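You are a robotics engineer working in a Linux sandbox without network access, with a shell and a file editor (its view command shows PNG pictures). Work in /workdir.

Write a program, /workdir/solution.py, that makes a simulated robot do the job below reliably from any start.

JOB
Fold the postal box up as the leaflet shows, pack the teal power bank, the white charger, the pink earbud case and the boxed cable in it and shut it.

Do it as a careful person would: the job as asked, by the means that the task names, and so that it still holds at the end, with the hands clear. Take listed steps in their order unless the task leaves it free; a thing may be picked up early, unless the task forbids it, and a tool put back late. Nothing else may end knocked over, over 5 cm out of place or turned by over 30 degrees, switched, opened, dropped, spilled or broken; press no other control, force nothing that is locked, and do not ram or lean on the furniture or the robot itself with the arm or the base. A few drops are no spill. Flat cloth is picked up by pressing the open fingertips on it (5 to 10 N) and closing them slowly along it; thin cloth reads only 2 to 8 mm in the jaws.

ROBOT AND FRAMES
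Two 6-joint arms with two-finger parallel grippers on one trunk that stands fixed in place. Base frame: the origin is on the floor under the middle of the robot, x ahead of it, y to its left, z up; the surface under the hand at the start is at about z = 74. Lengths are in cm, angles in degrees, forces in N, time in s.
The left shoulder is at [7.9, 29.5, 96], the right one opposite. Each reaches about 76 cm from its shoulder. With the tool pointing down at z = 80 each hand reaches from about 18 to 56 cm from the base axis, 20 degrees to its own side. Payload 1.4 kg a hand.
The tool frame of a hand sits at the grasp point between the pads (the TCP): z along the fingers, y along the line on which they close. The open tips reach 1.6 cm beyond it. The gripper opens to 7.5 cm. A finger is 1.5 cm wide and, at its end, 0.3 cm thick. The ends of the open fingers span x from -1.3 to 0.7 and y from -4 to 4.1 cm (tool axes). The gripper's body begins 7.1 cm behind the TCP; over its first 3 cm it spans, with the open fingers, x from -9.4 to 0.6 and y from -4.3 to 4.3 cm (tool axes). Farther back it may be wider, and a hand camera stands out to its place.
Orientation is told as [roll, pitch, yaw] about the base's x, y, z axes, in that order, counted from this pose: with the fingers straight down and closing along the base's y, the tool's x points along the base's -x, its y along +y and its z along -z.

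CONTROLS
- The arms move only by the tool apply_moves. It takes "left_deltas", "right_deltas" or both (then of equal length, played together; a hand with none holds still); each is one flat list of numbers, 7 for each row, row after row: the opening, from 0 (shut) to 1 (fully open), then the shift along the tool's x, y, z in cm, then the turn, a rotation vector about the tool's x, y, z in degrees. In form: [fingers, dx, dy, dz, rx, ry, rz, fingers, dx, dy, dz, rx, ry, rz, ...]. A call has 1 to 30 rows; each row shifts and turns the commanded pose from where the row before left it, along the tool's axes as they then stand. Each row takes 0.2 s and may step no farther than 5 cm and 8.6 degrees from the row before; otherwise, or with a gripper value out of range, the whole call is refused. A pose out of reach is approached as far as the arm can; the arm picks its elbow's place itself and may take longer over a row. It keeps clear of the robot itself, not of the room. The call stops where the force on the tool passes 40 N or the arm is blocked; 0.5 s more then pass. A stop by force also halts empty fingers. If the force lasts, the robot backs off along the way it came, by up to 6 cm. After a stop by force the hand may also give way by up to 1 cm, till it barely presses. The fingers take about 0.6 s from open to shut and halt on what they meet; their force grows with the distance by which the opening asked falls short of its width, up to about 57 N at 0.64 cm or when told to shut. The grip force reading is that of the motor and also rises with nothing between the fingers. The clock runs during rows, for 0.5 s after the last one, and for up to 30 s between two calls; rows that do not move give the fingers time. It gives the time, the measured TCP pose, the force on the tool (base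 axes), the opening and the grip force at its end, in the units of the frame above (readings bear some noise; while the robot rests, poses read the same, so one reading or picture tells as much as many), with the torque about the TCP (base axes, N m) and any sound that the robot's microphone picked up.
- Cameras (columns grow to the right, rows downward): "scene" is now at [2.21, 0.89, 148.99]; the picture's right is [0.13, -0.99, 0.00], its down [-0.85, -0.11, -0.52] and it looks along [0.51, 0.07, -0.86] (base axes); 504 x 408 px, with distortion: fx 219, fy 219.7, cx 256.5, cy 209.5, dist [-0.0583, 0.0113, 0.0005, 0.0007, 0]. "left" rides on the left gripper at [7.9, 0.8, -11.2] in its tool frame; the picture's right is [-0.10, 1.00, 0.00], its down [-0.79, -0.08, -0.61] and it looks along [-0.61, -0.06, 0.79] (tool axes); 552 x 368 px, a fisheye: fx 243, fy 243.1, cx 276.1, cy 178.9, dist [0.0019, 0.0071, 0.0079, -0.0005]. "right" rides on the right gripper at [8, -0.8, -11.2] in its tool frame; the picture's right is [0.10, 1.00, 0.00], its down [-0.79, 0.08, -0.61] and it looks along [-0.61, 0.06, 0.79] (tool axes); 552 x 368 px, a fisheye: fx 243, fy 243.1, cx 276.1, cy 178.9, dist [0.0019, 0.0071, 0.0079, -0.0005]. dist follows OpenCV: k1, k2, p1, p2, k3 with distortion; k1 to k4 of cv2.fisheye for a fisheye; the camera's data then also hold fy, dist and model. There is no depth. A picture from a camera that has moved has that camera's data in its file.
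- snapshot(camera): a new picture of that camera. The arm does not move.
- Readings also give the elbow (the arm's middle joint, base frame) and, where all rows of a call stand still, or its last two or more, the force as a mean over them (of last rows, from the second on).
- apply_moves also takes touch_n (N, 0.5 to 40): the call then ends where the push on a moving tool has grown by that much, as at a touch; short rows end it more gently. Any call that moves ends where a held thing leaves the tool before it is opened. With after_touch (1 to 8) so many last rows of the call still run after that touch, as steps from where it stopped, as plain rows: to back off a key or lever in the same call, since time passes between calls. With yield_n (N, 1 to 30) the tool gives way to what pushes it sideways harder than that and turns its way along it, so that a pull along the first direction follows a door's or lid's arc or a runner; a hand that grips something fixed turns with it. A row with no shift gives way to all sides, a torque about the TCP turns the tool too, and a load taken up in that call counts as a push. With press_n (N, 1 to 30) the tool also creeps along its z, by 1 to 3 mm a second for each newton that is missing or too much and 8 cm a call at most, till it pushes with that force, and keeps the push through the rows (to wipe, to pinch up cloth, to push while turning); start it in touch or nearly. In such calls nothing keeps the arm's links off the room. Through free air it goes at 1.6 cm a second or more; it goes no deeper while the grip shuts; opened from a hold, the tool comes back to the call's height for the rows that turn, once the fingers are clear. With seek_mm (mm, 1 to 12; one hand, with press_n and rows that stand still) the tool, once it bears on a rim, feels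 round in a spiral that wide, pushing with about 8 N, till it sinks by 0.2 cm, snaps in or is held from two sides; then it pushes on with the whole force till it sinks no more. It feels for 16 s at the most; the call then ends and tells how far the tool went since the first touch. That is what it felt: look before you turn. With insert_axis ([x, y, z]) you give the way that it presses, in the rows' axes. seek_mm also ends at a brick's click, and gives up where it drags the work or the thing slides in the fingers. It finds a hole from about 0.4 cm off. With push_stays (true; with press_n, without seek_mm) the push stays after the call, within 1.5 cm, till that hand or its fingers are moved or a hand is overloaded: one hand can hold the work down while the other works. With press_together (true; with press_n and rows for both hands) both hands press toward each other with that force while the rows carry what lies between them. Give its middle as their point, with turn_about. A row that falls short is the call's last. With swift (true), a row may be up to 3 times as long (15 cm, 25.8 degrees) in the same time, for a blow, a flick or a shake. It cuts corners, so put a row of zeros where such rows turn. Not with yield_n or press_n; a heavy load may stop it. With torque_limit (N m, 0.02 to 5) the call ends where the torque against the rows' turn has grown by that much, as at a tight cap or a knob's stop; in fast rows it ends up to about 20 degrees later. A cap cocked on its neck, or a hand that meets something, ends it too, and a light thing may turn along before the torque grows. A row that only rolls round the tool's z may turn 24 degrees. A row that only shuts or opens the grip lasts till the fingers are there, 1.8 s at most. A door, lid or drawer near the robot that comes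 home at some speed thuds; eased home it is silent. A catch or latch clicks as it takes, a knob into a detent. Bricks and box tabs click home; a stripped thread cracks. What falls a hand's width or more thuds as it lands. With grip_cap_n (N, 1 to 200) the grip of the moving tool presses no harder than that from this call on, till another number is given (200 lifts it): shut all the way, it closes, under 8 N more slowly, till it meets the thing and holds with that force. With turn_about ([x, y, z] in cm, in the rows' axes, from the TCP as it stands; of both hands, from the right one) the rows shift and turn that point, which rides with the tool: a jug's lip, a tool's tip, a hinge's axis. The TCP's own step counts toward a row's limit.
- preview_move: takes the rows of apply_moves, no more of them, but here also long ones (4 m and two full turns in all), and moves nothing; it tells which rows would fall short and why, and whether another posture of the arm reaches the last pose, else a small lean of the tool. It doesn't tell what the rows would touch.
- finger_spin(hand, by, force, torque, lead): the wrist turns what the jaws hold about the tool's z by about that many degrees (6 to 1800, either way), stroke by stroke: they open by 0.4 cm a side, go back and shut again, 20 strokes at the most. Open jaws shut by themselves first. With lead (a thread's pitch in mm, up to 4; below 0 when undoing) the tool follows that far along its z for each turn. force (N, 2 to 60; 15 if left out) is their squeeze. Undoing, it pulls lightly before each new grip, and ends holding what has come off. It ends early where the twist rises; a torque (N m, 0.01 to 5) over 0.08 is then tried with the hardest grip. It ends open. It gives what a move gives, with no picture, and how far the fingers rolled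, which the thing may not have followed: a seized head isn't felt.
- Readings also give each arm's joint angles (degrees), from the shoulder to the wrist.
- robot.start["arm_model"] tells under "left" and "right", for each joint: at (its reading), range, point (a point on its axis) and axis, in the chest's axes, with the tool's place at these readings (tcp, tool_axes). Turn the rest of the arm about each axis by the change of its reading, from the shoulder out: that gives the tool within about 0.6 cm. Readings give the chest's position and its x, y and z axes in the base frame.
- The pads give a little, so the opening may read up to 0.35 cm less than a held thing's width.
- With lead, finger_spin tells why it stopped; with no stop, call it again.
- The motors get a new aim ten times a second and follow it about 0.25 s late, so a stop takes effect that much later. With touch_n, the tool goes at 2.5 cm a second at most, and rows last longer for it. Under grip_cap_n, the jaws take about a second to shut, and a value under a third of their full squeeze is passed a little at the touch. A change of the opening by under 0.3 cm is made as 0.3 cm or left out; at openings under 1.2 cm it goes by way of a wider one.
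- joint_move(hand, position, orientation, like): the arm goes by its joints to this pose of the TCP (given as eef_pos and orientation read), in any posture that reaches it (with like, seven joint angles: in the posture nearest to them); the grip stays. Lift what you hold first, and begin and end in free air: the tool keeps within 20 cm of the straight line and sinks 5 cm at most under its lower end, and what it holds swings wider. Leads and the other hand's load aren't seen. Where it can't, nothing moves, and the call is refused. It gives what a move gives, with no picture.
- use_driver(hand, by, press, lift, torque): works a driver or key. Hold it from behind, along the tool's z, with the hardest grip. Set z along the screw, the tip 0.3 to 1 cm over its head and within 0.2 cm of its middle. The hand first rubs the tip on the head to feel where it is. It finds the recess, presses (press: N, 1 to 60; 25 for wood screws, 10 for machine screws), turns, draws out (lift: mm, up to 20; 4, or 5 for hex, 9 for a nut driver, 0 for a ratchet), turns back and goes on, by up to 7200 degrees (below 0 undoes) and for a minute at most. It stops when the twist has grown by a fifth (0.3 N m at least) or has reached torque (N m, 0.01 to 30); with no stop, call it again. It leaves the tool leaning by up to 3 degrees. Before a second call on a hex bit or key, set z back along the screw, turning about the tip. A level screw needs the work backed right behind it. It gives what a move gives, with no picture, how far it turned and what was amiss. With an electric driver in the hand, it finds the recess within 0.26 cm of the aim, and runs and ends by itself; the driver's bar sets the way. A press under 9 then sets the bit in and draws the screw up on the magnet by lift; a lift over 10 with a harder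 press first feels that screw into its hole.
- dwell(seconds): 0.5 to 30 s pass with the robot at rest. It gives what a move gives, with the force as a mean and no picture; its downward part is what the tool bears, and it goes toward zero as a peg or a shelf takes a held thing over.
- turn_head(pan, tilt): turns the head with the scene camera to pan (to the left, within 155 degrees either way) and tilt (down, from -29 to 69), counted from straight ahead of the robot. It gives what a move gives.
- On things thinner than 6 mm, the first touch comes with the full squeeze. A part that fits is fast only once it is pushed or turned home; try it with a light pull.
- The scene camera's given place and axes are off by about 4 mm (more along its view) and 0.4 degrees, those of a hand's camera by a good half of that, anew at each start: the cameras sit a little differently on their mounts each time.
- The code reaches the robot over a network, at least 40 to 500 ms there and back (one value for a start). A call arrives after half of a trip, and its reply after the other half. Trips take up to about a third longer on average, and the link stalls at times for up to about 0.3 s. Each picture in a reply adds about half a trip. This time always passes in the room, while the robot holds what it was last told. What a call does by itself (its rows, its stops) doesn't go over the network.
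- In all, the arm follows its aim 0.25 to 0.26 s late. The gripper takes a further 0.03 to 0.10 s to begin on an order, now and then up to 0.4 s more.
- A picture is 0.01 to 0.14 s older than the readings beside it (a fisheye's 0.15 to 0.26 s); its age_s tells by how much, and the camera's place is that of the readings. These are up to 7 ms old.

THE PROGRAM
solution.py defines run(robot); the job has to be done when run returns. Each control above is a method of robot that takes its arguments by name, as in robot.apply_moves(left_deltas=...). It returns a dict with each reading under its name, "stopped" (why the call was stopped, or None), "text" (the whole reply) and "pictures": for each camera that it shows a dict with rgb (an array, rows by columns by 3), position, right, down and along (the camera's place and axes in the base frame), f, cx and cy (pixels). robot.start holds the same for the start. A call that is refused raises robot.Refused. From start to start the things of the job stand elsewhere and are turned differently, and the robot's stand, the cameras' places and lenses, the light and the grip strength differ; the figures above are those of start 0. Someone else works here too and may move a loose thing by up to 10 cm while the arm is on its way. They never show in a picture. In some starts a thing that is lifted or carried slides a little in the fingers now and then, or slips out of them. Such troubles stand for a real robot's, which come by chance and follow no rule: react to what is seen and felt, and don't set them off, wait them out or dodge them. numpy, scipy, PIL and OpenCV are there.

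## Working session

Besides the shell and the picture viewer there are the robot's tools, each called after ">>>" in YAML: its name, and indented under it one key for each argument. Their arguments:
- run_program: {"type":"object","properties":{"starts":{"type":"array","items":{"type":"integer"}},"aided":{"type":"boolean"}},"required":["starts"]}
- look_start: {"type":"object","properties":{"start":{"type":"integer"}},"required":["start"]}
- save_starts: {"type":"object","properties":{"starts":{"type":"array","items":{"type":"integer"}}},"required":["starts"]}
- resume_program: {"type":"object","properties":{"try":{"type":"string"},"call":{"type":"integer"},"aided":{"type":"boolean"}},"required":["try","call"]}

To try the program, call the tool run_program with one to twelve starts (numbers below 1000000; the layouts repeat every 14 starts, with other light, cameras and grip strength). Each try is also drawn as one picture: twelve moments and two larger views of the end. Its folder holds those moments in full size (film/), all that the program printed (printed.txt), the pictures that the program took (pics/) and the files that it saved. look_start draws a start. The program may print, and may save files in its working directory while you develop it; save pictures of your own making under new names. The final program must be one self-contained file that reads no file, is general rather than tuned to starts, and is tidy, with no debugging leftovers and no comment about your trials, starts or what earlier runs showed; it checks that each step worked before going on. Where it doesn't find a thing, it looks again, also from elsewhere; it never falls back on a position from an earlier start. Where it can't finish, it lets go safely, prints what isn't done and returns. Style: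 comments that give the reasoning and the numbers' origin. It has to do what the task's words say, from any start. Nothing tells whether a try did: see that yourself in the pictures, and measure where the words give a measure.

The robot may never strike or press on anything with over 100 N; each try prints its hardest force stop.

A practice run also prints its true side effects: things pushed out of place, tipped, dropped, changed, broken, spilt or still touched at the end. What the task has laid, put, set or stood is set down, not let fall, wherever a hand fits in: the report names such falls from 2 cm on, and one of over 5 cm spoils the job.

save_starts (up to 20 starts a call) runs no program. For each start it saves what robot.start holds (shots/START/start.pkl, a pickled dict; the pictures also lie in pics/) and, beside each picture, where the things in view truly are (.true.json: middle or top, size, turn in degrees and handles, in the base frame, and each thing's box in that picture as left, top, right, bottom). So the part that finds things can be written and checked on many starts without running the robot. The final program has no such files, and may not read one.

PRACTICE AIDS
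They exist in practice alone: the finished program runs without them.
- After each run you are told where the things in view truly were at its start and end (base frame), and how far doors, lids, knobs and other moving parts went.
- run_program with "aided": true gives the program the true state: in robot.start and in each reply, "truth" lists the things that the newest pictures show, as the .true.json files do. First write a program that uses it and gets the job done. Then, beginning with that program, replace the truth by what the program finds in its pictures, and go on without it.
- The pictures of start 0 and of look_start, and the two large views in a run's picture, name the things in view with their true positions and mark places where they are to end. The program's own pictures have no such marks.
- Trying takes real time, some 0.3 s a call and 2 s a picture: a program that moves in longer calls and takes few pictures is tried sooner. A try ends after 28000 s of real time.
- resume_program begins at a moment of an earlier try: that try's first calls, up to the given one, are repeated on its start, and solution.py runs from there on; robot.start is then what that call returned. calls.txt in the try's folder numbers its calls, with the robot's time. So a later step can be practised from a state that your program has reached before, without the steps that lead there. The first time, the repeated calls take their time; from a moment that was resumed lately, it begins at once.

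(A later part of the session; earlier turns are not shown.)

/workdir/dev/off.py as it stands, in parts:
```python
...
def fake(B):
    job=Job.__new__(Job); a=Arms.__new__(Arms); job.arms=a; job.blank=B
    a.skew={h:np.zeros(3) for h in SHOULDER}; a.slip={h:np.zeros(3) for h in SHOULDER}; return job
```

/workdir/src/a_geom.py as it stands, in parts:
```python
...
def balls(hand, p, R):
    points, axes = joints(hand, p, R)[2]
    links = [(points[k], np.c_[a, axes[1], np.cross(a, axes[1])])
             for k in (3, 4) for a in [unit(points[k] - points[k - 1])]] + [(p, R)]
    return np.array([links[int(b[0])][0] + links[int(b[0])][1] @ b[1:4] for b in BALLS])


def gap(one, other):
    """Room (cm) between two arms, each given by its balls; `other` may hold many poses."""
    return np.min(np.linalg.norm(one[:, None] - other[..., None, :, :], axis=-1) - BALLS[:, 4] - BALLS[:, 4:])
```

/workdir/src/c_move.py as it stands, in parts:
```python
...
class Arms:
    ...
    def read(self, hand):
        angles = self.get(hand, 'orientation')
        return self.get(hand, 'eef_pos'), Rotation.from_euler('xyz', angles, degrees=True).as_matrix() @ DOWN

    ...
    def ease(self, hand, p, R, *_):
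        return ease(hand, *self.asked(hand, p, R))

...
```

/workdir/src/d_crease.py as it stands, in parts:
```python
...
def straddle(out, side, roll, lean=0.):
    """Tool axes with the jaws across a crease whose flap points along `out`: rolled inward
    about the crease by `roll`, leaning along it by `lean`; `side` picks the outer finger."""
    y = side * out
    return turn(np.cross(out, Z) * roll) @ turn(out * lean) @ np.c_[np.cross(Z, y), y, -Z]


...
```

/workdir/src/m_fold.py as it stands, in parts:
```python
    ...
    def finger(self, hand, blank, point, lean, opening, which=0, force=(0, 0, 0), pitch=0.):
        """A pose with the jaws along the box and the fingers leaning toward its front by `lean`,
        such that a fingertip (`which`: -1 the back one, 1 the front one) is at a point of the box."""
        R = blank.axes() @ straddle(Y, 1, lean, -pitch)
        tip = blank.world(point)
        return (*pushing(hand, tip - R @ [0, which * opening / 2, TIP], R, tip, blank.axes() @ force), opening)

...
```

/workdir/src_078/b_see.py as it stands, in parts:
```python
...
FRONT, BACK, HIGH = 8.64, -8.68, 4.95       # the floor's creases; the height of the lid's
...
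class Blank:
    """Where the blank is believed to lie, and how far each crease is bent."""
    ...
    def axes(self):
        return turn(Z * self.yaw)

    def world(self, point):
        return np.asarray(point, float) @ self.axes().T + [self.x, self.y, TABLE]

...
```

>>> run_program:
  starts: [0,2,6,9]
  aided: true

```text
start 0: the program ran to its end; ended at 303 s after 291 calls; force stops 0; side effects: return box is still touched; picture: runs/084_start0/film.png
truly, at the start (base frame, cm): postal box middle [42.1, -12.9, 74.1], turned 176.0 degrees; teal power bank middle [62.7, 11.8, 75.7], turned 148.0 degrees; postal box inside top [42.0, -13.1, 74.3], turned 176.0 degrees; white charger middle [55.9, 16.0, 75.7], turned 148.0 degrees; pink earbud case middle [49.6, 20.0, 75.7], turned 148.0 degrees; boxed cable middle [42.8, 24.2, 75.6], turned 148.0 degrees; postal box right side middle [30.5, -12.1, 74.1], turned to 0.0 degrees (shut 90.0, open 0.0); postal box right front ear middle [31.3, -0.9, 74.1], turned to -0.0 degrees (shut 90.0, open 0.0); postal box front wall middle [42.8, -1.8, 74.1], turned to -0.0 degrees (shut 90.0, open 0.0); postal box wall top middle [43.0, 0.9, 74.1], turned to -0.0 degrees (shut 90.0, open 0.0); postal box inner wall middle [43.2, 3.6, 74.1], turned to 0.0 degrees (shut 90.0, open 0.0); postal box right back ear middle [29.8, -23.1, 74.1], turned to 0.0 degrees (shut 90.0, open 0.0); postal box back wall middle [41.3, -23.9, 74.1], turned to -0.0 degrees (shut 90.0, open 0.0); work tray middle [52.9, 18.4, 74.3], turned 148.0 degrees; postal box left side middle [53.6, -13.7, 74.1], turned to 0.0 degrees (shut 90.0, open 0.0); postal box left front ear middle [54.4, -2.5, 74.1], turned to -0.0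 degrees (shut 90.0, open 0.0)
truly, at the end (base frame, cm): postal box middle [39.6, -14.3, 74.1], turned -180.0 degrees; teal power bank middle [62.7, 11.8, 75.7], turned 148.0 degrees; postal box inside top [39.6, -14.5, 74.3], turned -180.0 degrees; white charger middle [55.9, 16.0, 75.7], turned 148.0 degrees; pink earbud case middle [49.6, 20.0, 75.7], turned 148.0 degrees; boxed cable middle [42.8, 24.2, 75.6], turned 148.0 degrees; postal box left side middle [49.8, -14.3, 76.4], turned to 66.0 degrees (shut 90.0, open 0.0); postal box right front ear middle [28.1, -3.1, 74.2], turned to 0.3 degrees (shut 90.0, open 0.0); postal box right side middle [28.1, -14.3, 74.2], turned to 0.3 degrees (shut 90.0, open 0.0); postal box back wall middle [39.7, -25.4, 74.1], turned to 0.1 degrees (shut 90.0, open 0.0); postal box left back ear middle [49.8, -25.3, 76.3], turned to -0.2 degrees (shut 90.0, open 0.0); postal box front wall middle [39.6, -3.2, 74.2], turned to 0.1 degrees (shut 90.0, open 0.0); postal box left front ear middle [49.8, -3.0, 76.3], turned to -0.3 degrees (shut 90.0, open 0.0); postal box wall top middle [39.6, -0.5, 74.2], turned to -0.1 degrees (shut 90.0, open 0.0); postal box right back ear middle [28.1, -25.3, 74.2], turned to 1.0 degrees (shut 90.0, open 0.0); postal box inner wall middle [39.6, 2.2, 74.2], turned to -0.0 degrees (shut 90.0, open 0.0)
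truly, parts that move: postal box right side turns from 90 (shut) to 0 (open) degrees: 0 at the start, 0 to 0.3 on the way, 0.3 at the end; postal box right front ear turns from 90 (shut) to 0 (open) degrees: -0 at the start, -0 to 0.3 on the way, 0.3 at the end; postal box front wall turns from 90 (shut) to 0 (open) degrees: -0 at the start, -0.1 to 0.4 on the way, 0.1 at the end; postal box wall top turns from 90 (shut) to 0 (open) degrees: -0 at the start, -0.1 to -0 on the way, -0.1 at the end; postal box inner wall turns from 90 (shut) to 0 (open) degrees: 0 at the start, -0.1 to 0 on the way, -0 at the end; postal box right back ear turns from 90 (shut) to 0 (open) degrees: 0 at the start, 0 to 1.1 on the way, 1 at the end; postal box back wall turns from 90 (shut) to 0 (open) degrees: -0 at the start, -0.5 to 0.4 on the way, 0.1 at the end; postal box left side turns from 90 (shut) to 0 (open) degrees: 0 at the start, 0 to 134.1 on the way, 66 at the end
edge 21.5 
[fs@11] 3 6 8 10 19 32 37 73 76 
[sweep@266] STOP place right hand OOR: row 7  STOP settle robot's body; short by STOP slip_under robot's body; short by STOP place right hand OOR: row 2  STOP place right hand OOR: row 1  STOP place right hand OOR: row 1  STOP sweep_near_side robot's body; short by

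start 2: the program ran to its end; ended at 238 s after 224 calls; force stops 0; side effects: return box is still touched; picture: runs/084_start2/film.png
truly, at the start (base frame, cm): postal box middle [35.9, -11.2, 74.1], turned -159.0 degrees; teal power bank middle [39.8, 27.6, 75.7], turned -26.0 degrees; postal box inside top [36.0, -11.4, 74.3], turned -159.0 degrees; white charger middle [47.0, 24.1, 75.7], turned -26.0 degrees; pink earbud case middle [53.6, 20.8, 75.7], turned -26.0 degrees; boxed cable middle [60.8, 17.3, 75.6], turned -26.0 degrees; postal box front wall middle [31.8, -0.9, 74.1], turned to -0.0 degrees (shut 90.0, open 0.0); postal box right front ear middle [21.0, -5.0, 74.1], turned to -0.0 degrees (shut 90.0, open 0.0); postal box wall top middle [30.8, 1.6, 74.1], turned to -0.0 degrees (shut 90.0, open 0.0); postal box inner wall middle [29.9, 4.1, 74.1], turned to 0.0 degrees (shut 90.0, open 0.0); postal box right side middle [25.1, -15.4, 74.1], turned to 0.0 degrees (shut 90.0, open 0.0); postal box left front ear middle [42.5, 3.5, 74.1], turned to -0.0 degrees (shut 90.0, open 0.0); postal box left side middle [46.7, -7.0, 74.1], turned to 0.0 degrees (shut 90.0, open 0.0); postal box right back ear middle [29.2, -25.7, 74.1], turned to 0.0 degrees (shut 90.0, open 0.0); postal box back wall middle [40.0, -21.5, 74.1], turned to -0.0 degrees (shut 90.0, open 0.0); postal box left back ear middle [50.7, -17.3, 74.1], turned to 0.0 degrees (shut 90.0, open 0.0)
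truly, at the end (base frame, cm): postal box middle [42.7, -14.5, 74.1], turned -180.0 degrees; teal power bank middle [39.8, 27.6, 75.7], turned -26.0 degrees; postal box inside top [42.7, -14.7, 74.3], turned -180.0 degrees; white charger middle [47.0, 24.1, 75.7], turned -26.0 degrees; pink earbud case middle [53.6, 20.8, 75.7], turned -26.0 degrees; boxed cable middle [60.8, 17.3, 75.6], turned -26.0 degrees; postal box right front ear middle [31.1, -3.4, 74.2], turned to 0.3 degrees (shut 90.0, open 0.0); postal box right side middle [31.1, -14.6, 74.2], turned to 0.3 degrees (shut 90.0, open 0.0); postal box left side middle [52.4, -14.5, 76.5], turned to 76.2 degrees (shut 90.0, open 0.0); postal box back wall middle [42.8, -25.6, 74.1], turned to 0.1 degrees (shut 90.0, open 0.0); postal box front wall middle [42.6, -3.5, 74.2], turned to 0.1 degrees (shut 90.0, open 0.0); postal box wall top middle [42.6, -0.7, 74.2], turned to -0.0 degrees (shut 90.0, open 0.0); postal box left back ear middle [52.5, -25.5, 76.5], turned to -0.2 degrees (shut 90.0, open 0.0); postal box right back ear middle [31.2, -25.6, 74.2], turned to 0.3 degrees (shut 90.0, open 0.0); postal box left front ear middle [52.3, -3.2, 76.5], turned to -0.2 degrees (shut 90.0, open 0.0); postal box inner wall middle [42.6, 2.0, 74.2], turned to -0.0 degrees (shut 90.0, open 0.0)
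truly, parts that move: postal box front wall turns from 90 (shut) to 0 (open) degrees: -0 at the start, -0 to 0.3 on the way, 0.1 at the end; postal box right front ear turns from 90 (shut) to 0 (open) degrees: -0 at the start, -0 to 0.4 on the way, 0.3 at the end; postal box wall top turns from 90 (shut) to 0 (open) degrees: -0 at the start, -0 to -0 on the way, -0 at the end; postal box inner wall turns from 90 (shut) to 0 (open) degrees: 0 at the start, 0 to 0 on the way, -0 at the end; postal box right side turns from 90 (shut) to 0 (open) degrees: 0 at the start, 0 to 0.4 on the way, 0.3 at the end; postal box left front ear turns from 90 (shut) to 0 (open) degrees: -0 at the start, -0.2 to 0.6 on the way, -0.2 at the end; postal box left side turns from 90 (shut) to 0 (open) degrees: 0 at the start, 0 to 132.6 on the way, 76.2 at the end; postal box right back ear turns from 90 (shut) to 0 (open) degrees: 0 at the start, 0 to 0.3 on the way, 0.3 at the end
edge 18.75 
[fs@11] 9 18 33 41 72 76 
[sweep@192] STOP place right hand OOR: row 8  STOP settle robot's body; short by STOP slip_under robot's body; short by STOP place right hand OOR: row 1  STOP sweep_near_side robot's body; short by STOP sweep_near_side robot's body; short by STOP sweep_near_side robot's body; short by

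start 6: the program ran to its end; ended at 701 s after 555 calls; force stops 1, the hardest at 43 N; side effects: none; picture: runs/084_start6/film.png
truly, at the start (base frame, cm): postal box middle [45.8, -15.0, 74.1], turned -178.0 degrees; teal power bank middle [52.9, 14.8, 75.7], turned 5.0 degrees; postal box inside top [45.8, -15.2, 74.3], turned -178.0 degrees; white charger middle [60.8, 15.6, 75.7], turned 5.0 degrees; pink earbud case middle [68.2, 16.1, 75.7], turned 5.0 degrees; boxed cable middle [76.2, 16.8, 75.6], turned 5.0 degrees; postal box right side middle [34.2, -15.5, 74.1], turned to 0.0 degrees (shut 90.0, open 0.0); postal box right front ear middle [33.8, -4.3, 74.1], turned to -0.0 degrees (shut 90.0, open 0.0); postal box right back ear middle [34.7, -26.5, 74.1], turned to 0.0 degrees (shut 90.0, open 0.0); postal box front wall middle [45.4, -4.0, 74.1], turned to -0.0 degrees (shut 90.0, open 0.0); postal box wall top middle [45.2, -1.2, 74.1], turned to -0.0 degrees (shut 90.0, open 0.0); postal box inner wall middle [45.1, 1.5, 74.1], turned to 0.0 degrees (shut 90.0, open 0.0); postal box back wall middle [46.2, -26.1, 74.1], turned to -0.0 degrees (shut 90.0, open 0.0); postal box right lid wing middle [36.1, -37.4, 74.1], turned to 0.0 degrees (shut 90.0, open 0.0); postal box left side middle [57.3, -14.6, 74.1], turned to 0.0 degrees (shut 90.0, open 0.0); postal box left front ear middle [56.9, -3.4, 74.1], turned to -0.0 degrees (shut 90.0, open 0.0)
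truly, at the end (base frame, cm): postal box middle [38.6, -15.0, 74.1], turned 175.0 degrees; teal power bank middle [52.9, 14.8, 75.7], turned 5.0 degrees; postal box inside top [38.6, -15.2, 74.3], turned 175.0 degrees; white charger middle [60.8, 15.6, 75.7], turned 5.0 degrees; pink earbud case middle [68.2, 16.1, 75.7], turned 5.0 degrees; boxed cable middle [76.2, 16.8, 75.6], turned 5.0 degrees; postal box inner wall middle [39.4, -5.3, 81.9], turned to 1.5 degrees (shut 90.0, open 0.0); postal box wall top middle [39.4, -5.6, 79.2], turned to 1.5 degrees (shut 90.0, open 0.0); postal box right side middle [27.4, -14.1, 75.4], turned to 31.7 degrees (shut 90.0, open 0.0); postal box front wall middle [39.4, -6.0, 76.5], turned to 81.1 degrees (shut 90.0, open 0.0); postal box right front ear middle [29.7, -6.1, 77.9], turned to 94.0 degrees (shut 90.0, open 0.0); postal box back wall middle [37.7, -26.1, 74.2], turned to 0.1 degrees (shut 90.0, open 0.0); postal box right back ear middle [26.5, -25.1, 75.4], turned to -1.1 degrees (shut 90.0, open 0.0); postal box left side middle [49.8, -16.0, 75.4], turned to 31.7 degrees (shut 90.0, open 0.0); postal box left front ear middle [48.9, -7.7, 77.9], turned to 93.5 degrees (shut 90.0, open 0.0); postal box left back ear middle [48.8, -27.0, 75.4], turned to -0.5 degrees (shut 90.0, open 0.0)
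truly, parts that move: postal box right side turns from 90 (shut) to 0 (open) degrees: 0 at the start, 0 to 135.1 on the way, 31.7 at the end; postal box right front ear turns from 90 (shut) to 0 (open) degrees: -0 at the start, -1.6 to 162 on the way, 94 at the end; postal box right back ear turns from 90 (shut) to 0 (open) degrees: 0 at the start, -1.6 to 1.1 on the way, -1.1 at the end; postal box front wall turns from 90 (shut) to 0 (open) degrees: -0 at the start, -3.5 to 138.7 on the way, 81.1 at the end; postal box wall top turns from 90 (shut) to 0 (open) degrees: -0 at the start, -0 to 12.1 on the way, 1.5 at the end; postal box inner wall turns from 90 (shut) to 0 (open) degrees: 0 at the start, 0 to 5.6 on the way, 1.5 at the end; postal box back wall turns from 90 (shut) to 0 (open) degrees: -0 at the start, -2.2 to 1.7 on the way, 0.1 at the end; postal box right lid wing turns from 90 (shut) to 0 (open) degrees: 0 at the start, 0 to 0.3 on the way, 0.3 at the end
edge 31.75 
[fs@11] 12 15 27 37 STOP bear  1 (right hand): force 43 N  63 78 79 
[sweep@223] STOP settle robot's body; short by STOP slip_under robot's body; short by STOP sweep_near_side robot's body; short by STOP sweep_near_side robot's body; short by STOP sweep_near_side robot's body; short by 0,0,79 
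[ns@262] 10 33 78 78 
[bring@393] p 
[nfe@410] -1,78 85,78 
[ffe@442] -0,78 82,79 
[front@469] 81,2,2 clicks 0 TROUBLE the front wall does not lock

start 9: the program ran to its end; ended at 531 s after 488 calls; force stops 0; side effects: none; picture: runs/084_start9/film.png
truly, at the start (base frame, cm): postal box middle [44.7, -12.9, 74.1], turned 174.0 degrees; teal power bank middle [60.9, 16.0, 75.7], turned 163.0 degrees; postal box inside top [44.7, -13.1, 74.3], turned 174.0 degrees; white charger middle [53.3, 18.3, 75.7], turned 163.0 degrees; pink earbud case middle [46.2, 20.6, 75.7], turned 163.0 degrees; boxed cable middle [38.6, 23.0, 75.6], turned 163.0 degrees; postal box right side middle [33.2, -11.7, 74.1], turned to 0.0 degrees (shut 90.0, open 0.0); postal box right front ear middle [34.4, -0.5, 74.1], turned to -0.0 degrees (shut 90.0, open 0.0); work tray middle [49.8, 19.9, 74.3], turned 163.0 degrees; postal box right back ear middle [32.1, -22.7, 74.1], turned to 0.0 degrees (shut 90.0, open 0.0); postal box front wall middle [45.9, -1.9, 74.1], turned to -0.0 degrees (shut 90.0, open 0.0); postal box wall top middle [46.2, 0.8, 74.1], turned to -0.0 degrees (shut 90.0, open 0.0); postal box inner wall middle [46.5, 3.5, 74.1], turned to 0.0 degrees (shut 90.0, open 0.0); postal box back wall middle [43.6, -23.9, 74.1], turned to -0.0 degrees (shut 90.0, open 0.0); postal box right lid wing middle [31.9, -33.6, 74.1], turned to 0.0 degrees (shut 90.0, open 0.0); postal box left side middle [56.2, -14.1, 74.1], turned to 0.0 degrees (shut 90.0, open 0.0)
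truly, at the end (base frame, cm): postal box middle [38.7, -12.8, 74.1], turned 175.0 degrees; teal power bank middle [60.9, 16.0, 75.7], turned 163.0 degrees; postal box inside top [38.7, -12.9, 74.3], turned 175.0 degrees; white charger middle [53.3, 18.3, 75.7], turned 163.0 degrees; pink earbud case middle [46.2, 20.6, 75.7], turned 163.0 degrees; boxed cable middle [38.6, 23.0, 75.6], turned 163.0 degrees; postal box inner wall middle [39.5, -3.7, 79.5], turned to -0.0 degrees (shut 90.0, open 0.0); postal box right side middle [28.6, -11.9, 76.4], turned to 66.0 degrees (shut 90.0, open 0.0); postal box right front ear middle [31.9, -4.3, 77.5], turned to 99.1 degrees (shut 90.0, open 0.0); postal box wall top middle [39.7, -1.4, 78.1], turned to 96.3 degrees (shut 90.0, open 0.0); postal box front wall middle [39.6, -2.6, 76.0], turned to 51.3 degrees (shut 90.0, open 0.0); postal box back wall middle [37.8, -23.8, 74.2], turned to 0.0 degrees (shut 90.0, open 0.0); postal box left side middle [48.8, -13.6, 76.4], turned to 66.6 degrees (shut 90.0, open 0.0); postal box left front ear middle [46.8, -5.6, 77.5], turned to 99.0 degrees (shut 90.0, open 0.0); postal box right back ear middle [27.7, -22.9, 76.3], turned to -0.4 degrees (shut 90.0, open 0.0); postal box left back ear middle [47.9, -24.6, 76.3], turned to -0.9 degrees (shut 90.0, open 0.0)
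truly, parts that move: postal box right side turns from 90 (shut) to 0 (open) degrees: 0 at the start, 0 to 138 on the way, 66 at the end; postal box right front ear turns from 90 (shut) to 0 (open) degrees: -0 at the start, -6.1 to 171.4 on the way, 99.1 at the end; postal box right back ear turns from 90 (shut) to 0 (open) degrees: 0 at the start, -6.1 to 1.1 on the way, -0.4 at the end; postal box front wall turns from 90 (shut) to 0 (open) degrees: -0 at the start, -3.8 to 111.6 on the way, 51.3 at the end; postal box wall top turns from 90 (shut) to 0 (open) degrees: -0 at the start, -0 to 161.4 on the way, 96.3 at the end; postal box inner wall turns from 90 (shut) to 0 (open) degrees: 0 at the start, -12.1 to 9 on the way, -0 at the end; postal box back wall turns from 90 (shut) to 0 (open) degrees: -0 at the start, -2 to 1.7 on the way, 0 at the end; postal box right lid wing turns from 90 (shut) to 0 (open) degrees: 0 at the start, 0 to 0.1 on the way, 0.1 at the end
edge 27.25 
[fs@11] 9 20 37 75 78 
[sweep@157] STOP settle robot's body; short by STOP slip_under robot's body; short by STOP sweep_near_side robot's body; short by STOP sweep_near_side robot's body; short by STOP sweep_near_side robot's body; short by 0,0,78 
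[ns@195] 11 36 76 78 
[bring@326] p 
[nfe@343] -0,78 STOP travel other arm; short by 3. 83,78 
[ffe@372] -1,77 78,78 
[front@400] 51,96,-0 clicks 0 TROUBLE the front wall does not lock
```

```bash
cd /workdir; sed -n '/== front/,$p' runs/084_start6/detail.txt; sed -n '/== near front ear/,$p' runs/084_start9/detail.txt; grep -n "def stand" -A32 src_078/m_fold.py; grep -n "def roll_front" -A60 src_078/m_fold.py
```

```text
== front call 469
  v25 l 0.81 at 39.5,-20.6,9 err[-0.1 -0.9  0.4] [0.9 5.9 2.3] [ 0.   0.4 -0.6]
under 1,0,0 | 66,79 | 85,82 [7.7 1.2] [0. 4. 0.] w0.0 g43 [38.6, -14.8] 13
  v26 r 0.77 at 38.6,-14.8,-5 err[-0.1  0.2 -0.1] [-4.   3.3 -0.2] [ 0.  -0.3 -0.3] near side 78/78
held 8,4,3 | 78,79 | 84,81 [8.8 1.2] [ 1.  1. -0.] w0.0 g43 [38.6, -15.1] 0
up 67,6,4 | 78,78 | 84,83 [1.5 6.9] [1. 2. 1.] w4.0 g0
over 98,5,2 | 75,73 | 132,125 [-2.2  5.6] [0. 7. 3.] w4.0 g0
(-3, 5.2) 103,4,2 | 71,69 | 147,141 [-2.6  5.3] [-0.  6. 11.] w4.0 g0
(-3.1, 4.2) 108,6,2 | 65,65 | 152,151 [-3.   5.1] [ 1.  6. 18.] w3.5 g0
(-3.1, 3.2) 116,7,2 | 56,56 | 157,158 [-3.4  4.7] [ 2.  5. 26.] w3.5 g0
(-3.1, 2) 125,9,2 | 44,44 | 161,161 [-4.1  3.7] [ 0.  4. 28.] w3.5 g0
(-3.1, 1.2) 131,12,2 | 33,33 | 151,151 [-4.6  3.2] [ 1.  3. 31.] w3.5 g1
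2.4 136,10,2 | 20,20 | 145,145 [-4.8  3.5] [ 0. -0. 26.] w2.5 g2
1.8 138,1,1 | 11,11 | 142,142 [-4.5  3.1] [ 0. -2. 20.] w1.9 g3
1.3 139,1,1 | 9,9 | 142,142 [-4.4  3.1] [ 0. -4. 20.] w1.4 g4
0.6 103,1,1 | 30,30 | 105,105 [-1.2  1.3] [-3.  0.  4.] w0.6 g0
down 105,2,2 | 30,30 | 108,108 [-1.2  0.6] [-3.  0. 24.] w0.6 g0
press 88,2,2 | 32,32 | 94,94 [-0.5  6.7] [-1.  0.  0.] w0.0 g44
press 90,2,2 | 32,32 | 94,94 [-0.9  6.6] [ 0.  1. -0.] w0.0 g45
press 86,2,2 | 32,32 | 94,94 [-0.2  6.7] [-1. -0. -2.] w0.0 g44 [38.6, -15.0] 0
free 81,2,2 | 32,32 | 94,94 [6.1 9.7] [1. 0. 0.] w7.5 g0
== near front ear call 343
  v19 r 0.79 at 38.1,-19.0,6 err[ 0.   0.1 -0.2] [-1.   2.1  0.2] [ 0.1 -0.3  0.2] near side 78/78
near front ear -0 to 153 [1, 10] 5
   STOP travel<land<hold left hand OOR: row 4 (row 4: the arm would meet the other arm; short by 3.4 cm and 8.0 degrees)
  peak 154,89 [ 0.  1. -1.]
  v20 r 0.76 at 39.0,-19.3,9 err[-0.1  0.1 -0.3] [-1.2  2.5  0.3] [ 0.1 -0.3  0.2] near side 78/78
== far front ear call 372
  v21 r 0.77 at 39.0,-19.3,9 err[-0.1  0.1 -0.3] [-1.2  2.5  0.3] [ 0.1 -0.3  0.2] far side 77/77
far front ear -1 to 148 [-1, 0] 3
  peak 144,89 [0. 4. 2.]
  v22 r 0.68 at 39.0,-19.5,8 err[ 0.   0.  -0.6] [-0.9  2.6  0.4] [ 0.1 -0.3  0.2] far side 78/78
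== front call 400
  v23 l 0.85 at 39.2,-20.4,9 err[ 0.2 -0.9 -0. ] [ 0.5  0.9 -4.5] [-0.1  0.4 -0.3]
under 1,0,0 | 66,78 | 83,78 [7.4 1. ] [ 1.  4. -0.] w0.0 g43 [38.7, -12.6] 13
  v24 r 0.66 at 38.6,-12.6,-5 err[-0.2  0.2  0.1] [-3.8  2.4  0.4] [ 0.1 -0.3 -0.1] near side 78/78
held 8,4,3 | 78,78 | 83,77 [8.8 1.2] [0. 2. 0.] w0.0 g43 [38.7, -12.9] 0
up 72,5,4 | 77,75 | 84,84 [1.3 7.1] [1. 3. 1.] w4.0 g0 [38.7, -12.8] 0
over 103,11,6 | 71,69 | 148,140 [-2.8  6.3] [-1.  6.  5.] w4.0 g0
(-3, 5.2) 106,21,9 | 67,67 | 150,147 [-3.3  5.8] [ 0.  5. 10.] w4.0 g1
(-3.1, 4.2) 108,52,8 | 64,64 | 149,148 [-3.9  4.9] [-1.  2. 11.] w3.5 g1
(-3.1, 3.2) 111,86,5 | 61,61 | 164,164 [-4.2  4. ] [-0.  0. 13.] w3.5 g0
(-3.1, 2) 112,112,7 | 58,58 | 171,171 [-4.5  2.6] [ 1. -2.  9.] w3.5 g1
(-3.1, 1.2) 111,113,7 | 58,58 | 171,171 [-4.9  2. ] [-1. -1. 10.] w3.5 g2
2.4 100,131,3 | 59,59 | 169,169 [-3.7  2.2] [ 2. -2. 14.] w2.5 g8
1.8 84,156,-7 | 60,60 | 162,162 [-2.4  2.3] [ 2.  1. 18.] w1.6 g41
1.3 84,155,-5 | 60,60 | 162,162 [-2.4  2.3] [ 2.  0. 17.] w1.6 g25
0.6 84,161,-12 | 60,60 | 162,162 [-2.3  2.3] [-0.  2. 15.] w1.5 g60
down 83,161,-11 | 60,60 | 162,162 [-1.9  1.4] [ 3.  2. 32.] w1.4 g60
press 71,153,5 | 60,60 | 157,158 [-0.6  6.5] [ 0.  0. -1.] w0.0 g42
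press 71,153,5 | 60,60 | 158,158 [-0.9  6.6] [ 1. -2. -0.] w0.0 g42
press 51,96,-0 | 66,67 | 99,99 [-0.2  6.5] [ 1. -0. -0.] w0.0 g42
free 51,96,-0 | 66,67 | 99,99 [6.  9.6] [ 1. -1.  0.] w7.5 g0
58:    def stand(self, blank, end):
59-        """Hold a side wall upright: the jaws close on it till its ear's tip meets the floor."""
60-        su = 1 if end == 'far' else -1
61-        foot = Foothold(self.arms, 'right', blank, (su * 4.65, -6), su * X, -su, SPAN, 3., su * 12)
62-        NOTE[:] = ['stand']; DEV['flap'] = end + ' side'  #D
63-        foot.land(20, 6.5)
64-        foot.opening = 5.4
65-        for _ in range(7):
66-            if foot.bear(20) > 4:
67-                break
68-            foot.opening -= NOTCH
69-        log(*NOTE)  #D
70-        return foot
71-
72-    def roll_front(self):
73-        """Roll the inner wall over the ears and press its tabs into the floor. The ears only lie
74-        low enough while both sides stand upright: the right hand sets the far one, the half
75-        rolled wall then keeps it there, and the right hand goes on to the near one."""
76-        self.inspect('far side', spread=0.1, inward=9)
77-        right = self.blank
78-        foot = self.stand(right, 'far')
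79-
80-        def at(ahead, z, lean, opening, press=0):
81-            return self.finger('left', self.blank, [-2.5, FRONT + ahead, z], -lean, opening, -1, (0, 0, -press))
82-
83-        self.arms.travel('left', *at(6, 10, 35, SPAN))
84-        self.look('left')
85-        self.arms.move({'left': [at(7, 7, 45, 4)]})
86-        self.arms.move({'left': [at(3, 6.5, 45, 4), at(0.5, 7.2, 45, 4), at(-1.7, 7.2, 45, 4), at(-2.6, 6.5, 45, 4),
87-                                 at(-3, 5.9, 40, 4)]}, step=0.7, still=2)
88-        state(self, 'over')  #D
89-        before = self.arms.tip('left')
90-        foot.opening = SPAN
72:    def roll_front(self):
73-        """Roll the inner wall over the ears and press its tabs into the floor. The ears only lie
74-        low enough while both sides stand upright: the right hand sets the far one, the half
75-        rolled wall then keeps it there, and the right hand goes on to the near one."""
76-        self.inspect('far side', spread=0.1, inward=9)
77-        right = self.blank
78-        foot = self.stand(right, 'far')
79-
80-        def at(ahead, z, lean, opening, press=0):
81-            return self.finger('left', self.blank, [-2.5, FRONT + ahead, z], -lean, opening, -1, (0, 0, -press))
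82-
83-        self.arms.travel('left', *at(6, 10, 35, SPAN))
84-        self.look('left')
85-        self.arms.move({'left': [at(7, 7, 45, 4)]})
86-        self.arms.move({'left': [at(3, 6.5, 45, 4), at(0.5, 7.2, 45, 4), at(-1.7, 7.2, 45, 4), at(-2.6, 6.5, 45, 4),
87-                                 at(-3, 5.9, 40, 4)]}, step=0.7, still=2)
88-        state(self, 'over')  #D
89-        before = self.arms.tip('left')
90-        foot.opening = SPAN
91-        self.arms.move({'right': [foot.pose(-foot.depth, foot.push)]}, still=2)
92-        foot.rise(6.5)
93-        # let go, the box slides back before the left hand, by as much as that hand follows
94-        slid = self.blank.axes()[:, 1] * ((self.arms.tip('left') - before) @ self.blank.axes()[:, 1])
95-        self.blank, right = (Blank(b.x + slid[0], b.y + slid[1], b.yaw, b.bent) for b in (self.blank, right))
96-        state(self, 'slid')  #D
97-        foot = self.stand(right, 'near')
98-        foot.opening += 1.5
99-        foot.bear(20)
100-        state(self, 'near')  #D
101-        for step in ((-3, 5.2, 27, 3.8), (-3.1, 4.2, 15, 3.5), (-3.1, 3.2, 5, 3.5), (-3.1, 2, 2, 3.5), (-3.1, 1.2, 2, 3.5)):
102-            self.arms.move({'left': [at(*step, 8)]}, step=1)
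103-            state(self, step[:2])  #D
104-        for opening in (2.4, 1.8, 1.3, 0.6):
105-            self.arms.move({'left': [at(min(0.2 - opening, -0.7), 1.1, 2, opening)]}, step=1, still=2)
106-            state(self, opening)  #D
107-        self.arms.clicks = 0
108-        self.arms.move({'left': [at(-0.7, 1.1, 2, 0.6), at(-0.7, 0.5, 2, 0.6, 22)]}, step=0.4, still=2)
109-        state(self, 'down')  #D
110-        self.arms.move({'left': [at(-1.9, 0.9, 2, 3)]}, still=3)
111-        self.arms.move({'left': [at(-1.9, 7, 5, 3)]}, step=1.5)
112-        for ahead in (-0.7, -1.1, -0.3):
113-            if self.arms.clicks:
114-                break
115-            self.arms.move({'left': [at(ahead, 6.5, 5, 0)]}, still=3)
116-            self.arms.move({'left': [at(ahead, 5, 5, 0, 12), at(ahead, 7, 5, 0)]}, step=0.5)
117-            state(self, 'press')  #D
118-        self.arms.move({'left': [at(6, 10, 35, SPAN)]})
119-        foot.opening = SPAN
120-        self.arms.move({'right': [foot.pose(-foot.depth, foot.push)]}, still=2)
121-        foot.rise(7)
122-        cheat(self); state(self, 'free')  #D
123-
124-    def fold_front(self):
125-        self.bring(39, -13, -5)
126-        self.crease('inner wall', 13)
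127-        self.fold_ears('front', 62)
128-        for _ in range(4):
129-            stage(self, 'front')  #D
130-            if self.blank.bent['front wall'] < 28:
131-                self.raise_front()
132-                brief(tell('front wall', 'wall top', 'inner wall', 'near front ear', 'far front ear'))  #D
```

View /workdir/runs/084_start9/film.png

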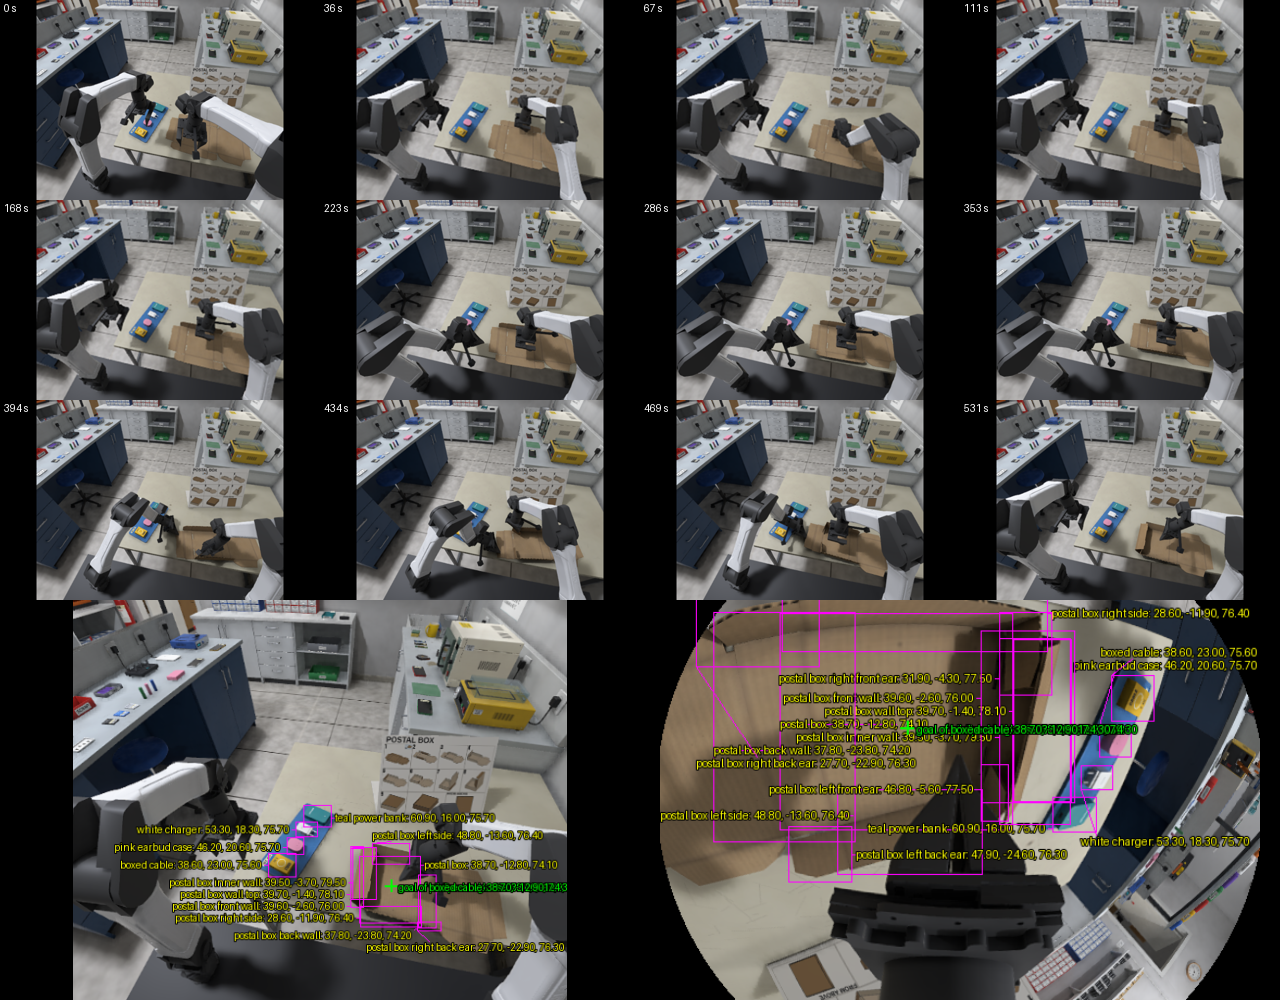

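```bash
cd /workdir && for d in runs/07[0-9]_* runs/08[0-3]_*; do if grep -q "^free\|^down" $d/detail.txt $d/printed.txt 2>/dev/null; then echo "## $d"; cat $d/detail.txt $d/printed.txt 2>/dev/null | grep "^over\|^slid\|^near \|^(-3\|^down\|^free\|^0.6\|click" | grep -v from | head -14; fi; done | cut -c1-130 | head -70; sed -n 20,57p src_078/m_fold.py; sed -n 124,150p src_078/m_fold.py
```

```text
## runs/073_start0
near back ear side 1 8 [ -3.  -10.8] z0.0 -> 73,89
near back ear side -1 10 [-5.2 -3. ] z-0.4 -> 94,89
free 6,4,42 | 97,95 | 94,86 [-0. -0. -2.] [ 1.  3. 19.] [36.2, -6.3] 0

    def fold_ears(self, which, enough):
        for end in ('near', 'far'):
            name = f'{end} {which} ear'
            stage(self, name)  #D
            for tries in range(5):
                self.inspect(end + ' side', spread=0.1, inward=9)
                brief(f'{self.blank.bent[name]:.0f}')  #D
                if self.blank.bent[name] >= enough:
                    break
                if tries == 4:
                    raise Trouble(f'the {name} does not stay in')
                self.fold_ear(name)

    def raise_front(self):
        """While the right hand holds the floor down, a left fingertip goes in under the
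        lifted inner wall and swings the front wall up."""
        self.inspect('far side', spread=0.1, inward=9)
        foot = Foothold(self.arms, 'right', self.blank, (-2, 1), Y, 1, 0., 20)
        foot.land(24, 7)

        def at(ahead, z, lean=-60, force=(0, 0, 0)):
            return self.finger('left', self.blank, [-2.5, FRONT + ahead, z], lean, SPAN, 1, force)

        self.arms.travel('left', *at(9.8, 7.8, -25))
        self.look('left', first=True)
        self.arms.move({'left': [at(11, 5, -55)]})
        self.look('left')
        self.arms.move({'left': [at(12, 2), at(12, 0.4)]}, step=1.5)
        swing = [at(4 * cos(a), 4 * sin(a), force=(0, -6 * sin(a), 6 * cos(a))) for a in (20, 45, 70, 90)]
        self.arms.move({'left': [at(4.2, 0.4)] + swing}, step=1, still=2)
        state(self, 'up')  #D
        self.arms.move({'left': [at(4 * cos(a), 4 * sin(a)) for a in (70, 50, 35)] + [at(9, 5)]}, step=1)
        self.arms.move({'left': [at(12, 6, -35)]})
        foot.rise(7)
        self.blank.bent['front wall'] = 40.
        cheat(self); state(self, 'rest')  #D

    def fold_front(self):
        self.bring(39, -13, -5)
        self.crease('inner wall', 13)
        self.fold_ears('front', 62)
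        for _ in range(4):
            stage(self, 'front')  #D
            if self.blank.bent['front wall'] < 28:
                self.raise_front()
                brief(tell('front wall', 'wall top', 'inner wall', 'near front ear', 'far front ear'))  #D
            if self.blank.bent['front wall'] >= 28:
                self.roll_front()
                brief(tell('front wall', 'wall top', 'inner wall'), 'clicks', self.arms.clicks)  #D
            self.park('left')
            if self.blank.bent['front wall'] > 84:
                return
        raise Trouble('the front wall does not lock')

    def behind(self, blank, angle, lean=45., opening=0.):
        """The right hand with its front fingertip on a circle of 18 cm round the back wall's foot."""
        return self.finger('right', blank, [0, BACK - 18 * cos(angle), 18 * sin(angle)], lean, opening, 1, pitch=20)

    def raise_back(self):
        """Lift the lid by its tuck flap as far as the wrist goes, then get behind it and push
        the back wall upright. The left hand holds the floor down."""
        self.inspect('tuck', spread=0.1)
        blank, tuck = self.blank, self.blank.bent['tuck']
        foot = Foothold(self.arms, 'left', blank, (-2, 3.5), Y, 1, 0., -25)
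```

```bash
cd /workdir && for d in runs/0[4-8]*; do n=$(cat $d/detail.txt $d/printed.txt 2>/dev/null | grep -c "^over"); [ $n -gt 0 ] && echo -n "$(basename $d):$n "; done; echo; grep -h "^free" runs/0[4-7]*/printed.txt | cut -c1-60 | tail -12; d=$(grep -l "^slid" runs/0*/printed.txt | tail -1); echo $d; sed -n '/^over/,/^free/p' $d | cut -c1-140 | head -24
```

```text
078_start2:1 084_start2:1 084_start6:2 084_start9:2 
free -0,-2,90 | 100,103 | 94,89 [-18.6  12.9] [-0.  0. -1.] 
free 6,4,42 | 97,95 | 94,86 [-0. -0. -2.] [ 1.  3. 19.] [36.
```

```bash
cd /workdir && for f in $(grep -l "over" runs/0[3-7]*/printed.txt); do echo -n "$(dirname $f | xargs basename):$(grep -c 'over' $f) "; done; echo; for f in $(grep -l "slid" runs/0*/printed.txt | tail -2); do echo "## $f"; grep -A16 "over" $f | cut -c1-120 | head -20; done; sed -n '/== front/,$p' runs/078_start2/detail.txt | cut -c1-120 | head -20
```

```text
066_start0:3 067_start0:1 
== front call 475
  v26 r 0.75 at 42.4,-15.0,-3 err[-0.1  0.2 -0.1] [-2.  -1.6 -1. ] [-0.1 -0.1  0.4] far side 58/58
  v27 l 0.82 at 42.9,-14.7,-3 err[ 0.4  0.5 -0.2] [ 0.  -5.1 -1.9] [-0.1 -0.1  0.1]
  v28 l 0.68 at 42.7,-15.1,-4 err[ 0.2  0.1 -1. ] [ 0.9 -5.5 -1.8] [-0.1 -0.1  0.1]
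   STOP raise_front<fold_front<run stopped in row 4 (left hand): force 40 N 
up 0,17,-0 | 60,58 | 74,74 [6.8 7.2] [-1. -1.  0.] w7.5 g0 [42.5, -15.1] 0
rest 4,23,1 | 60,58 | 74,74 [ 5.8 10.2] [-0. -0.  0.] w7.5 g0 [42.5, -15.8] 0
== front call 502
  v29 r 0.84 at 42.4,-15.7,-3 err[-0.1  0.1  0.3] [-2.1 -1.4 -1. ] [-0.1 -0.1  0.3] far side 58/58
  v30 l 0.72 at 42.8,-15.5,-3 err[0.3 0.3 0.3] [-0.1 -4.9 -2.2] [-0.2 -0.1  0.1]
  v31 l 0.61 at 42.4,-15.8,-4 err[-0.1 -0.  -0.8] [ 0.6 -5.6 -2.1] [-0.2 -0.1  0.1]
   STOP raise_front<fold_front<run stopped in row 3 (left hand): force 40 N 
up 4,23,1 | 60,58 | 74,74 [7.6 7.1] [-1.  0.  2.] w7.5 g0 [42.4, -15.7] 0
rest 6,23,1 | 60,58 | 74,73 [ 5.8 10.3] [-1.  0.  0.] w7.5 g0 [42.5, -16.2] 0
== front call 535
  v32 r 0.81 at 42.4,-16.1,-3 err[-0.1  0.1  0.4] [-2.3 -1.2 -1.1] [-0.1 -0.1  0.3] far side 58/58
  v33 l 0.76 at 42.6,-15.8,-3 err[0.1 0.4 0.3] [-0.1 -4.8 -2.3] [-0.3 -0.2 -0.1]
  v34 l 0.63 at 42.3,-16.2,-4 err[-0.2 -0.  -0.8] [ 0.6 -5.6 -2.2] [-0.3 -0.2  0.1]
up 89,22,1 | 60,58 | 95,95 [-3.5  9.8] [-1.  6.  0.] w7.5 g0 [42.5, -16.1] 0
rest 44,22,1 | 60,58 | 74,74 [ 5.8 10.3] [-0.  1. -0.] w7.5 g0
```

```bash
cd /workdir && cat dev/off.py; python - <<'E'
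exec(open('/workdir/dev/off.py').read())
for bx in ((39,-11,-4),(39,-15,-4),(38,-15,4),(38,-19,6)):
    B=Blank(*bx); job=fake(B)
    def at(ahead, z, lean, opening, press=0): return job.finger('left', B, [-2.5, FRONT + ahead, z], -lean, opening, -1, (0, 0, -press))
    L=[at(12,2.4,60,0),at(7.2,1.4,60,0),at(6,6.5,55,0),at(1.2,9,45,4),at(-2.8,8,45,4),at(-3,5.9,40,4),at(-3.1,3.2,5,3.5),at(-3.1,1.2,2,3.5),at(-.7,.5,2,.6),at(-1.9,7,5,3),at(-.7,6.5,5,0)]
    print(bx,'left ease',[round(ease('left',p,R)) for p,R,_ in L])
    for v in (-2,-5):
      for lean in (0,15,25,35):
        R=B.axes()@straddle(-X,1,2,lean); p=B.world([-9.15,v,3.6])
        print('  v',v,'lean',lean,R[:,2].round(2),'ease',round(ease('right',p,R)),round(ease('right',p+4.5*Z,R)),'gap',[round(gap(balls('left',a,b),balls('right',p,R))) for a,b,_ in L])
E
```

```text
import glob
exec(''.join(open(f).read() for f in sorted(glob.glob('/workdir/src/*.py'))))
np.set_printoptions(suppress=True,precision=1,linewidth=200,legacy='1.25')
def fake(B):
    job=Job.__new__(Job); a=Arms.__new__(Arms); job.arms=a; job.blank=B
    a.skew={h:np.zeros(3) for h in SHOULDER}; a.slip={h:np.zeros(3) for h in SHOULDER}; return job
(39, -11, -4) left ease [28, 30, 35, 47, 49, 53, 34, 33, 36, 29, 29]
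  v -2 lean 0 [-0.  0. -1.] ease 54 45 gap [16, 13, 9, 6, 4, 5, 0, -1, -1, -1, -1]
  v -2 lean 15 [-0.1 -0.3 -1. ] ease 40 32 gap [12, 10, 6, 2, 0, 0, -2, -2, -1, -2, -2]
  v -2 lean 25 [-0.1 -0.4 -0.9] ease 30 23 gap [9, 7, 3, 0, -1, -2, -3, -3, -3, -3, -3]
  v -2 lean 35 [-0.1 -0.6 -0.8] ease 20 14 gap [6, 4, 0, 0, -2, -2, -1, -1, -2, -2, -2]
  v -5 lean 0 [-0.  0. -1.] ease 51 46 gap [18, 15, 11, 8, 6, 6, 1, 0, 0, 2, 1]
  v -5 lean 15 [-0.1 -0.3 -1. ] ease 44 35 gap [14, 12, 7, 4, 2, 2, -2, -2, -1, -1, -1]
  v -5 lean 25 [-0.1 -0.4 -0.9] ease 35 27 gap [11, 9, 4, 2, -1, 0, -2, -2, -2, -4, -4]
  v -5 lean 35 [-0.1 -0.6 -0.8] ease 25 19 gap [8, 6, 1, -1, -1, -1, -3, -3, -3, -4, -3]
(39, -15, -4) left ease [29, 32, 37, 49, 51, 55, 27, 25, 28, 22, 22]
  v -2 lean 0 [-0.  0. -1.] ease 50 47 gap [16, 13, 9, 6, 4, 4, -1, -2, -1, -1, -1]
  v -2 lean 15 [-0.1 -0.3 -1. ] ease 45 36 gap [13, 10, 6, 2, 0, 1, -2, -2, -1, -2, -2]
  v -2 lean 25 [-0.1 -0.4 -0.9] ease 36 28 gap [9, 7, 3, 0, -1, -2, -3, -3, -3, -4, -3]
  v -2 lean 35 [-0.1 -0.6 -0.8] ease 27 20 gap [6, 4, 0, 0, -2, -1, -2, -1, -2, -2, -2]
  v -5 lean 0 [-0.  0. -1.] ease 45 48 gap [18, 15, 11, 8, 6, 6, 1, 0, 1, 2, 2]
  v -5 lean 15 [-0.1 -0.3 -1. ] ease 48 39 gap [15, 12, 8, 4, 2, 2, -2, -1, -1, -2, -2]
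  v -5 lean 25 [-0.1 -0.4 -0.9] ease 40 32 gap [11, 9, 4, 2, -1, 0, -2, -2, -2, -4, -4]
  v -5 lean 35 [-0.1 -0.6 -0.8] ease 32 25 gap [8, 6, 1, -1, -1, -1, -3, -3, -3, -4, -4]
(38, -15, 4) left ease [33, 37, 43, 54, 56, 60, 33, 30, 33, 28, 28]
  v -2 lean 0 [-0. -0. -1.] ease 46 48 gap [16, 13, 9, 6, 4, 4, -1, -2, -1, 0, 0]
  v -2 lean 15 [-0.  -0.3 -1. ] ease 49 40 gap [13, 10, 6, 2, 0, 1, -2, -2, -1, -2, -2]
  v -2 lean 25 [-0.  -0.4 -0.9] ease 42 33 gap [10, 7, 3, -1, -2, -1, -3, -3, -3, -4, -3]
  v -2 lean 35 [ 0.  -0.6 -0.8] ease 34 26 gap [6, 4, 0, -1, -2, -1, -2, -1, -2, -3, -2]
  v -5 lean 0 [-0. -0. -1.] ease 42 45 gap [18, 15, 11, 8, 6, 6, 1, 0, 1, 2, 2]
  v -5 lean 15 [-0.  -0.3 -1. ] ease 49 42 gap [15, 12, 8, 5, 2, 3, -1, -1, -1, -2, -2]
  v -5 lean 25 [-0.  -0.4 -0.9] ease 46 37 gap [12, 10, 5, 2, -1, 0, -2, -2, -2, -3, -3]
  v -5 lean 35 [ 0.  -0.6 -0.8] ease 39 31 gap [8, 6, 1, -1, -2, -2, -3, -3, -3, -4, -4]
(38, -19, 6) left ease [39, 43, 48, 58, 60, 61, 24, 20, 24, 20, 20]
  v -2 lean 0 [-0. -0. -1.] ease 40 43 gap [16, 13, 9, 6, 4, 4, -1, -1, -1, 1, 1]
  v -2 lean 15 [-0.  -0.3 -1. ] ease 46 44 gap [13, 10, 6, 2, 0, 1, -2, -2, -1, -2, -2]
  v -2 lean 25 [ 0.  -0.4 -0.9] ease 49 39 gap [10, 8, 3, 0, -2, -1, -3, -3, -3, -4, -4]
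  v -2 lean 35 [ 0.  -0.6 -0.8] ease 42 34 gap [6, 5, 0, -1, -2, -1, -2, -1, -2, -3, -3]
  v -5 lean 0 [-0. -0. -1.] ease 37 41 gap [18, 15, 11, 8, 6, 7, 1, 1, 1, 2, 2]
  v -5 lean 15 [-0.  -0.3 -1. ] ease 42 45 gap [15, 12, 9, 5, 2, 3, -1, -2, -1, -2, -2]
  v -5 lean 25 [ 0.  -0.4 -0.9] ease 46 43 gap [12, 10, 5, 2, -1, 0, -2, -2, -1, -3, -3]
  v -5 lean 35 [ 0.  -0.6 -0.8] ease 47 38 gap [9, 7, 2, -1, -2, -2, -3, -3, -3, -5, -5]
```

```bash
cd /workdir && python - <<'E'
exec(open('/workdir/dev/off.py').read())
for bx in ((39,-11,-4),(39,-15,-4),(38,-19,6)):
    B=Blank(*bx); job=fake(B)
    def at(ahead, z, lean, opening, press=0): return job.finger('left', B, [-2.5, FRONT + ahead, z], -lean, opening, -1, (0, 0, -press))
    L=[at(1.2,9,45,4),at(-3,5.9,40,4),at(-3.1,3.2,5,3.5),at(-3.1,1.2,2,3.5),at(-.7,.5,2,.6),at(-1.9,7,5,3)]
    print(bx)
    for s,side in ((-1,1),(1,-1)):
      for v in (-2,):
       for lean in (10,20,30):
        R=B.axes()@straddle(s*X,side,2,s*lean); p=B.world([s*9.15,v,3.6])
        print('  s',s,'v',v,'lean',lean,R[:,2].round(2),'ease',round(ease('right',p,R)),round(ease('right',p+4.5*Z,R)),'gap',[round(gap(balls('left',a,b),balls('right',p,R))) for a,b,_ in L])
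E
```

```text
(39, -11, -4)
  s -1 v -2 lean 10 [-0.   0.2 -1. ] ease 49 53 gap [8, 6, 1, 0, 0, 2]
  s -1 v -2 lean 20 [-0.   0.3 -0.9] ease 43 46 gap [10, 8, 2, 1, 2, 4]
  s -1 v -2 lean 30 [ 0.   0.5 -0.9] ease 36 40 gap [12, 9, 4, 3, 4, 6]
  s 1 v -2 lean 10 [ 0.1  0.2 -1. ] ease 45 37 gap [9, 4, -1, -3, -2, -2]
  s 1 v -2 lean 20 [ 0.1  0.3 -0.9] ease 52 44 gap [10, 5, -1, -2, -2, 1]
  s 1 v -2 lean 30 [ 0.1  0.5 -0.9] ease 51 50 gap [12, 7, 1, -1, -1, 2]
(39, -15, -4)
  s -1 v -2 lean 10 [-0.   0.2 -1. ] ease 44 47 gap [8, 6, 1, 0, 0, 2]
  s -1 v -2 lean 20 [-0.   0.3 -0.9] ease 38 42 gap [10, 8, 2, 1, 2, 4]
  s -1 v -2 lean 30 [ 0.   0.5 -0.9] ease 34 37 gap [12, 9, 4, 3, 4, 6]
  s 1 v -2 lean 10 [ 0.1  0.2 -1. ] ease 47 39 gap [9, 4, -2, -3, -2, -2]
  s 1 v -2 lean 20 [ 0.1  0.3 -0.9] ease 48 44 gap [10, 5, -1, -2, -2, 1]
  s 1 v -2 lean 30 [ 0.1  0.5 -0.9] ease 45 45 gap [12, 7, 1, -1, -1, 2]
(38, -19, 6)
  s -1 v -2 lean 10 [-0.1  0.2 -1. ] ease 37 41 gap [8, 6, 1, 0, 0, 3]
  s -1 v -2 lean 20 [-0.1  0.3 -0.9] ease 35 38 gap [10, 8, 2, 1, 2, 4]
  s -1 v -2 lean 30 [-0.1  0.5 -0.9] ease 31 31 gap [12, 9, 4, 3, 4, 6]
  s 1 v -2 lean 10 [ 0.   0.2 -1. ] ease 38 38 gap [9, 4, -2, -3, -2, -2]
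  s 1 v -2 lean 20 [-0.   0.3 -0.9] ease 34 34 gap [10, 5, -1, -1, -1, 0]
  s 1 v -2 lean 30 [-0.   0.5 -0.9] ease 30 30 gap [12, 7, 1, -1, -1, 2]
```

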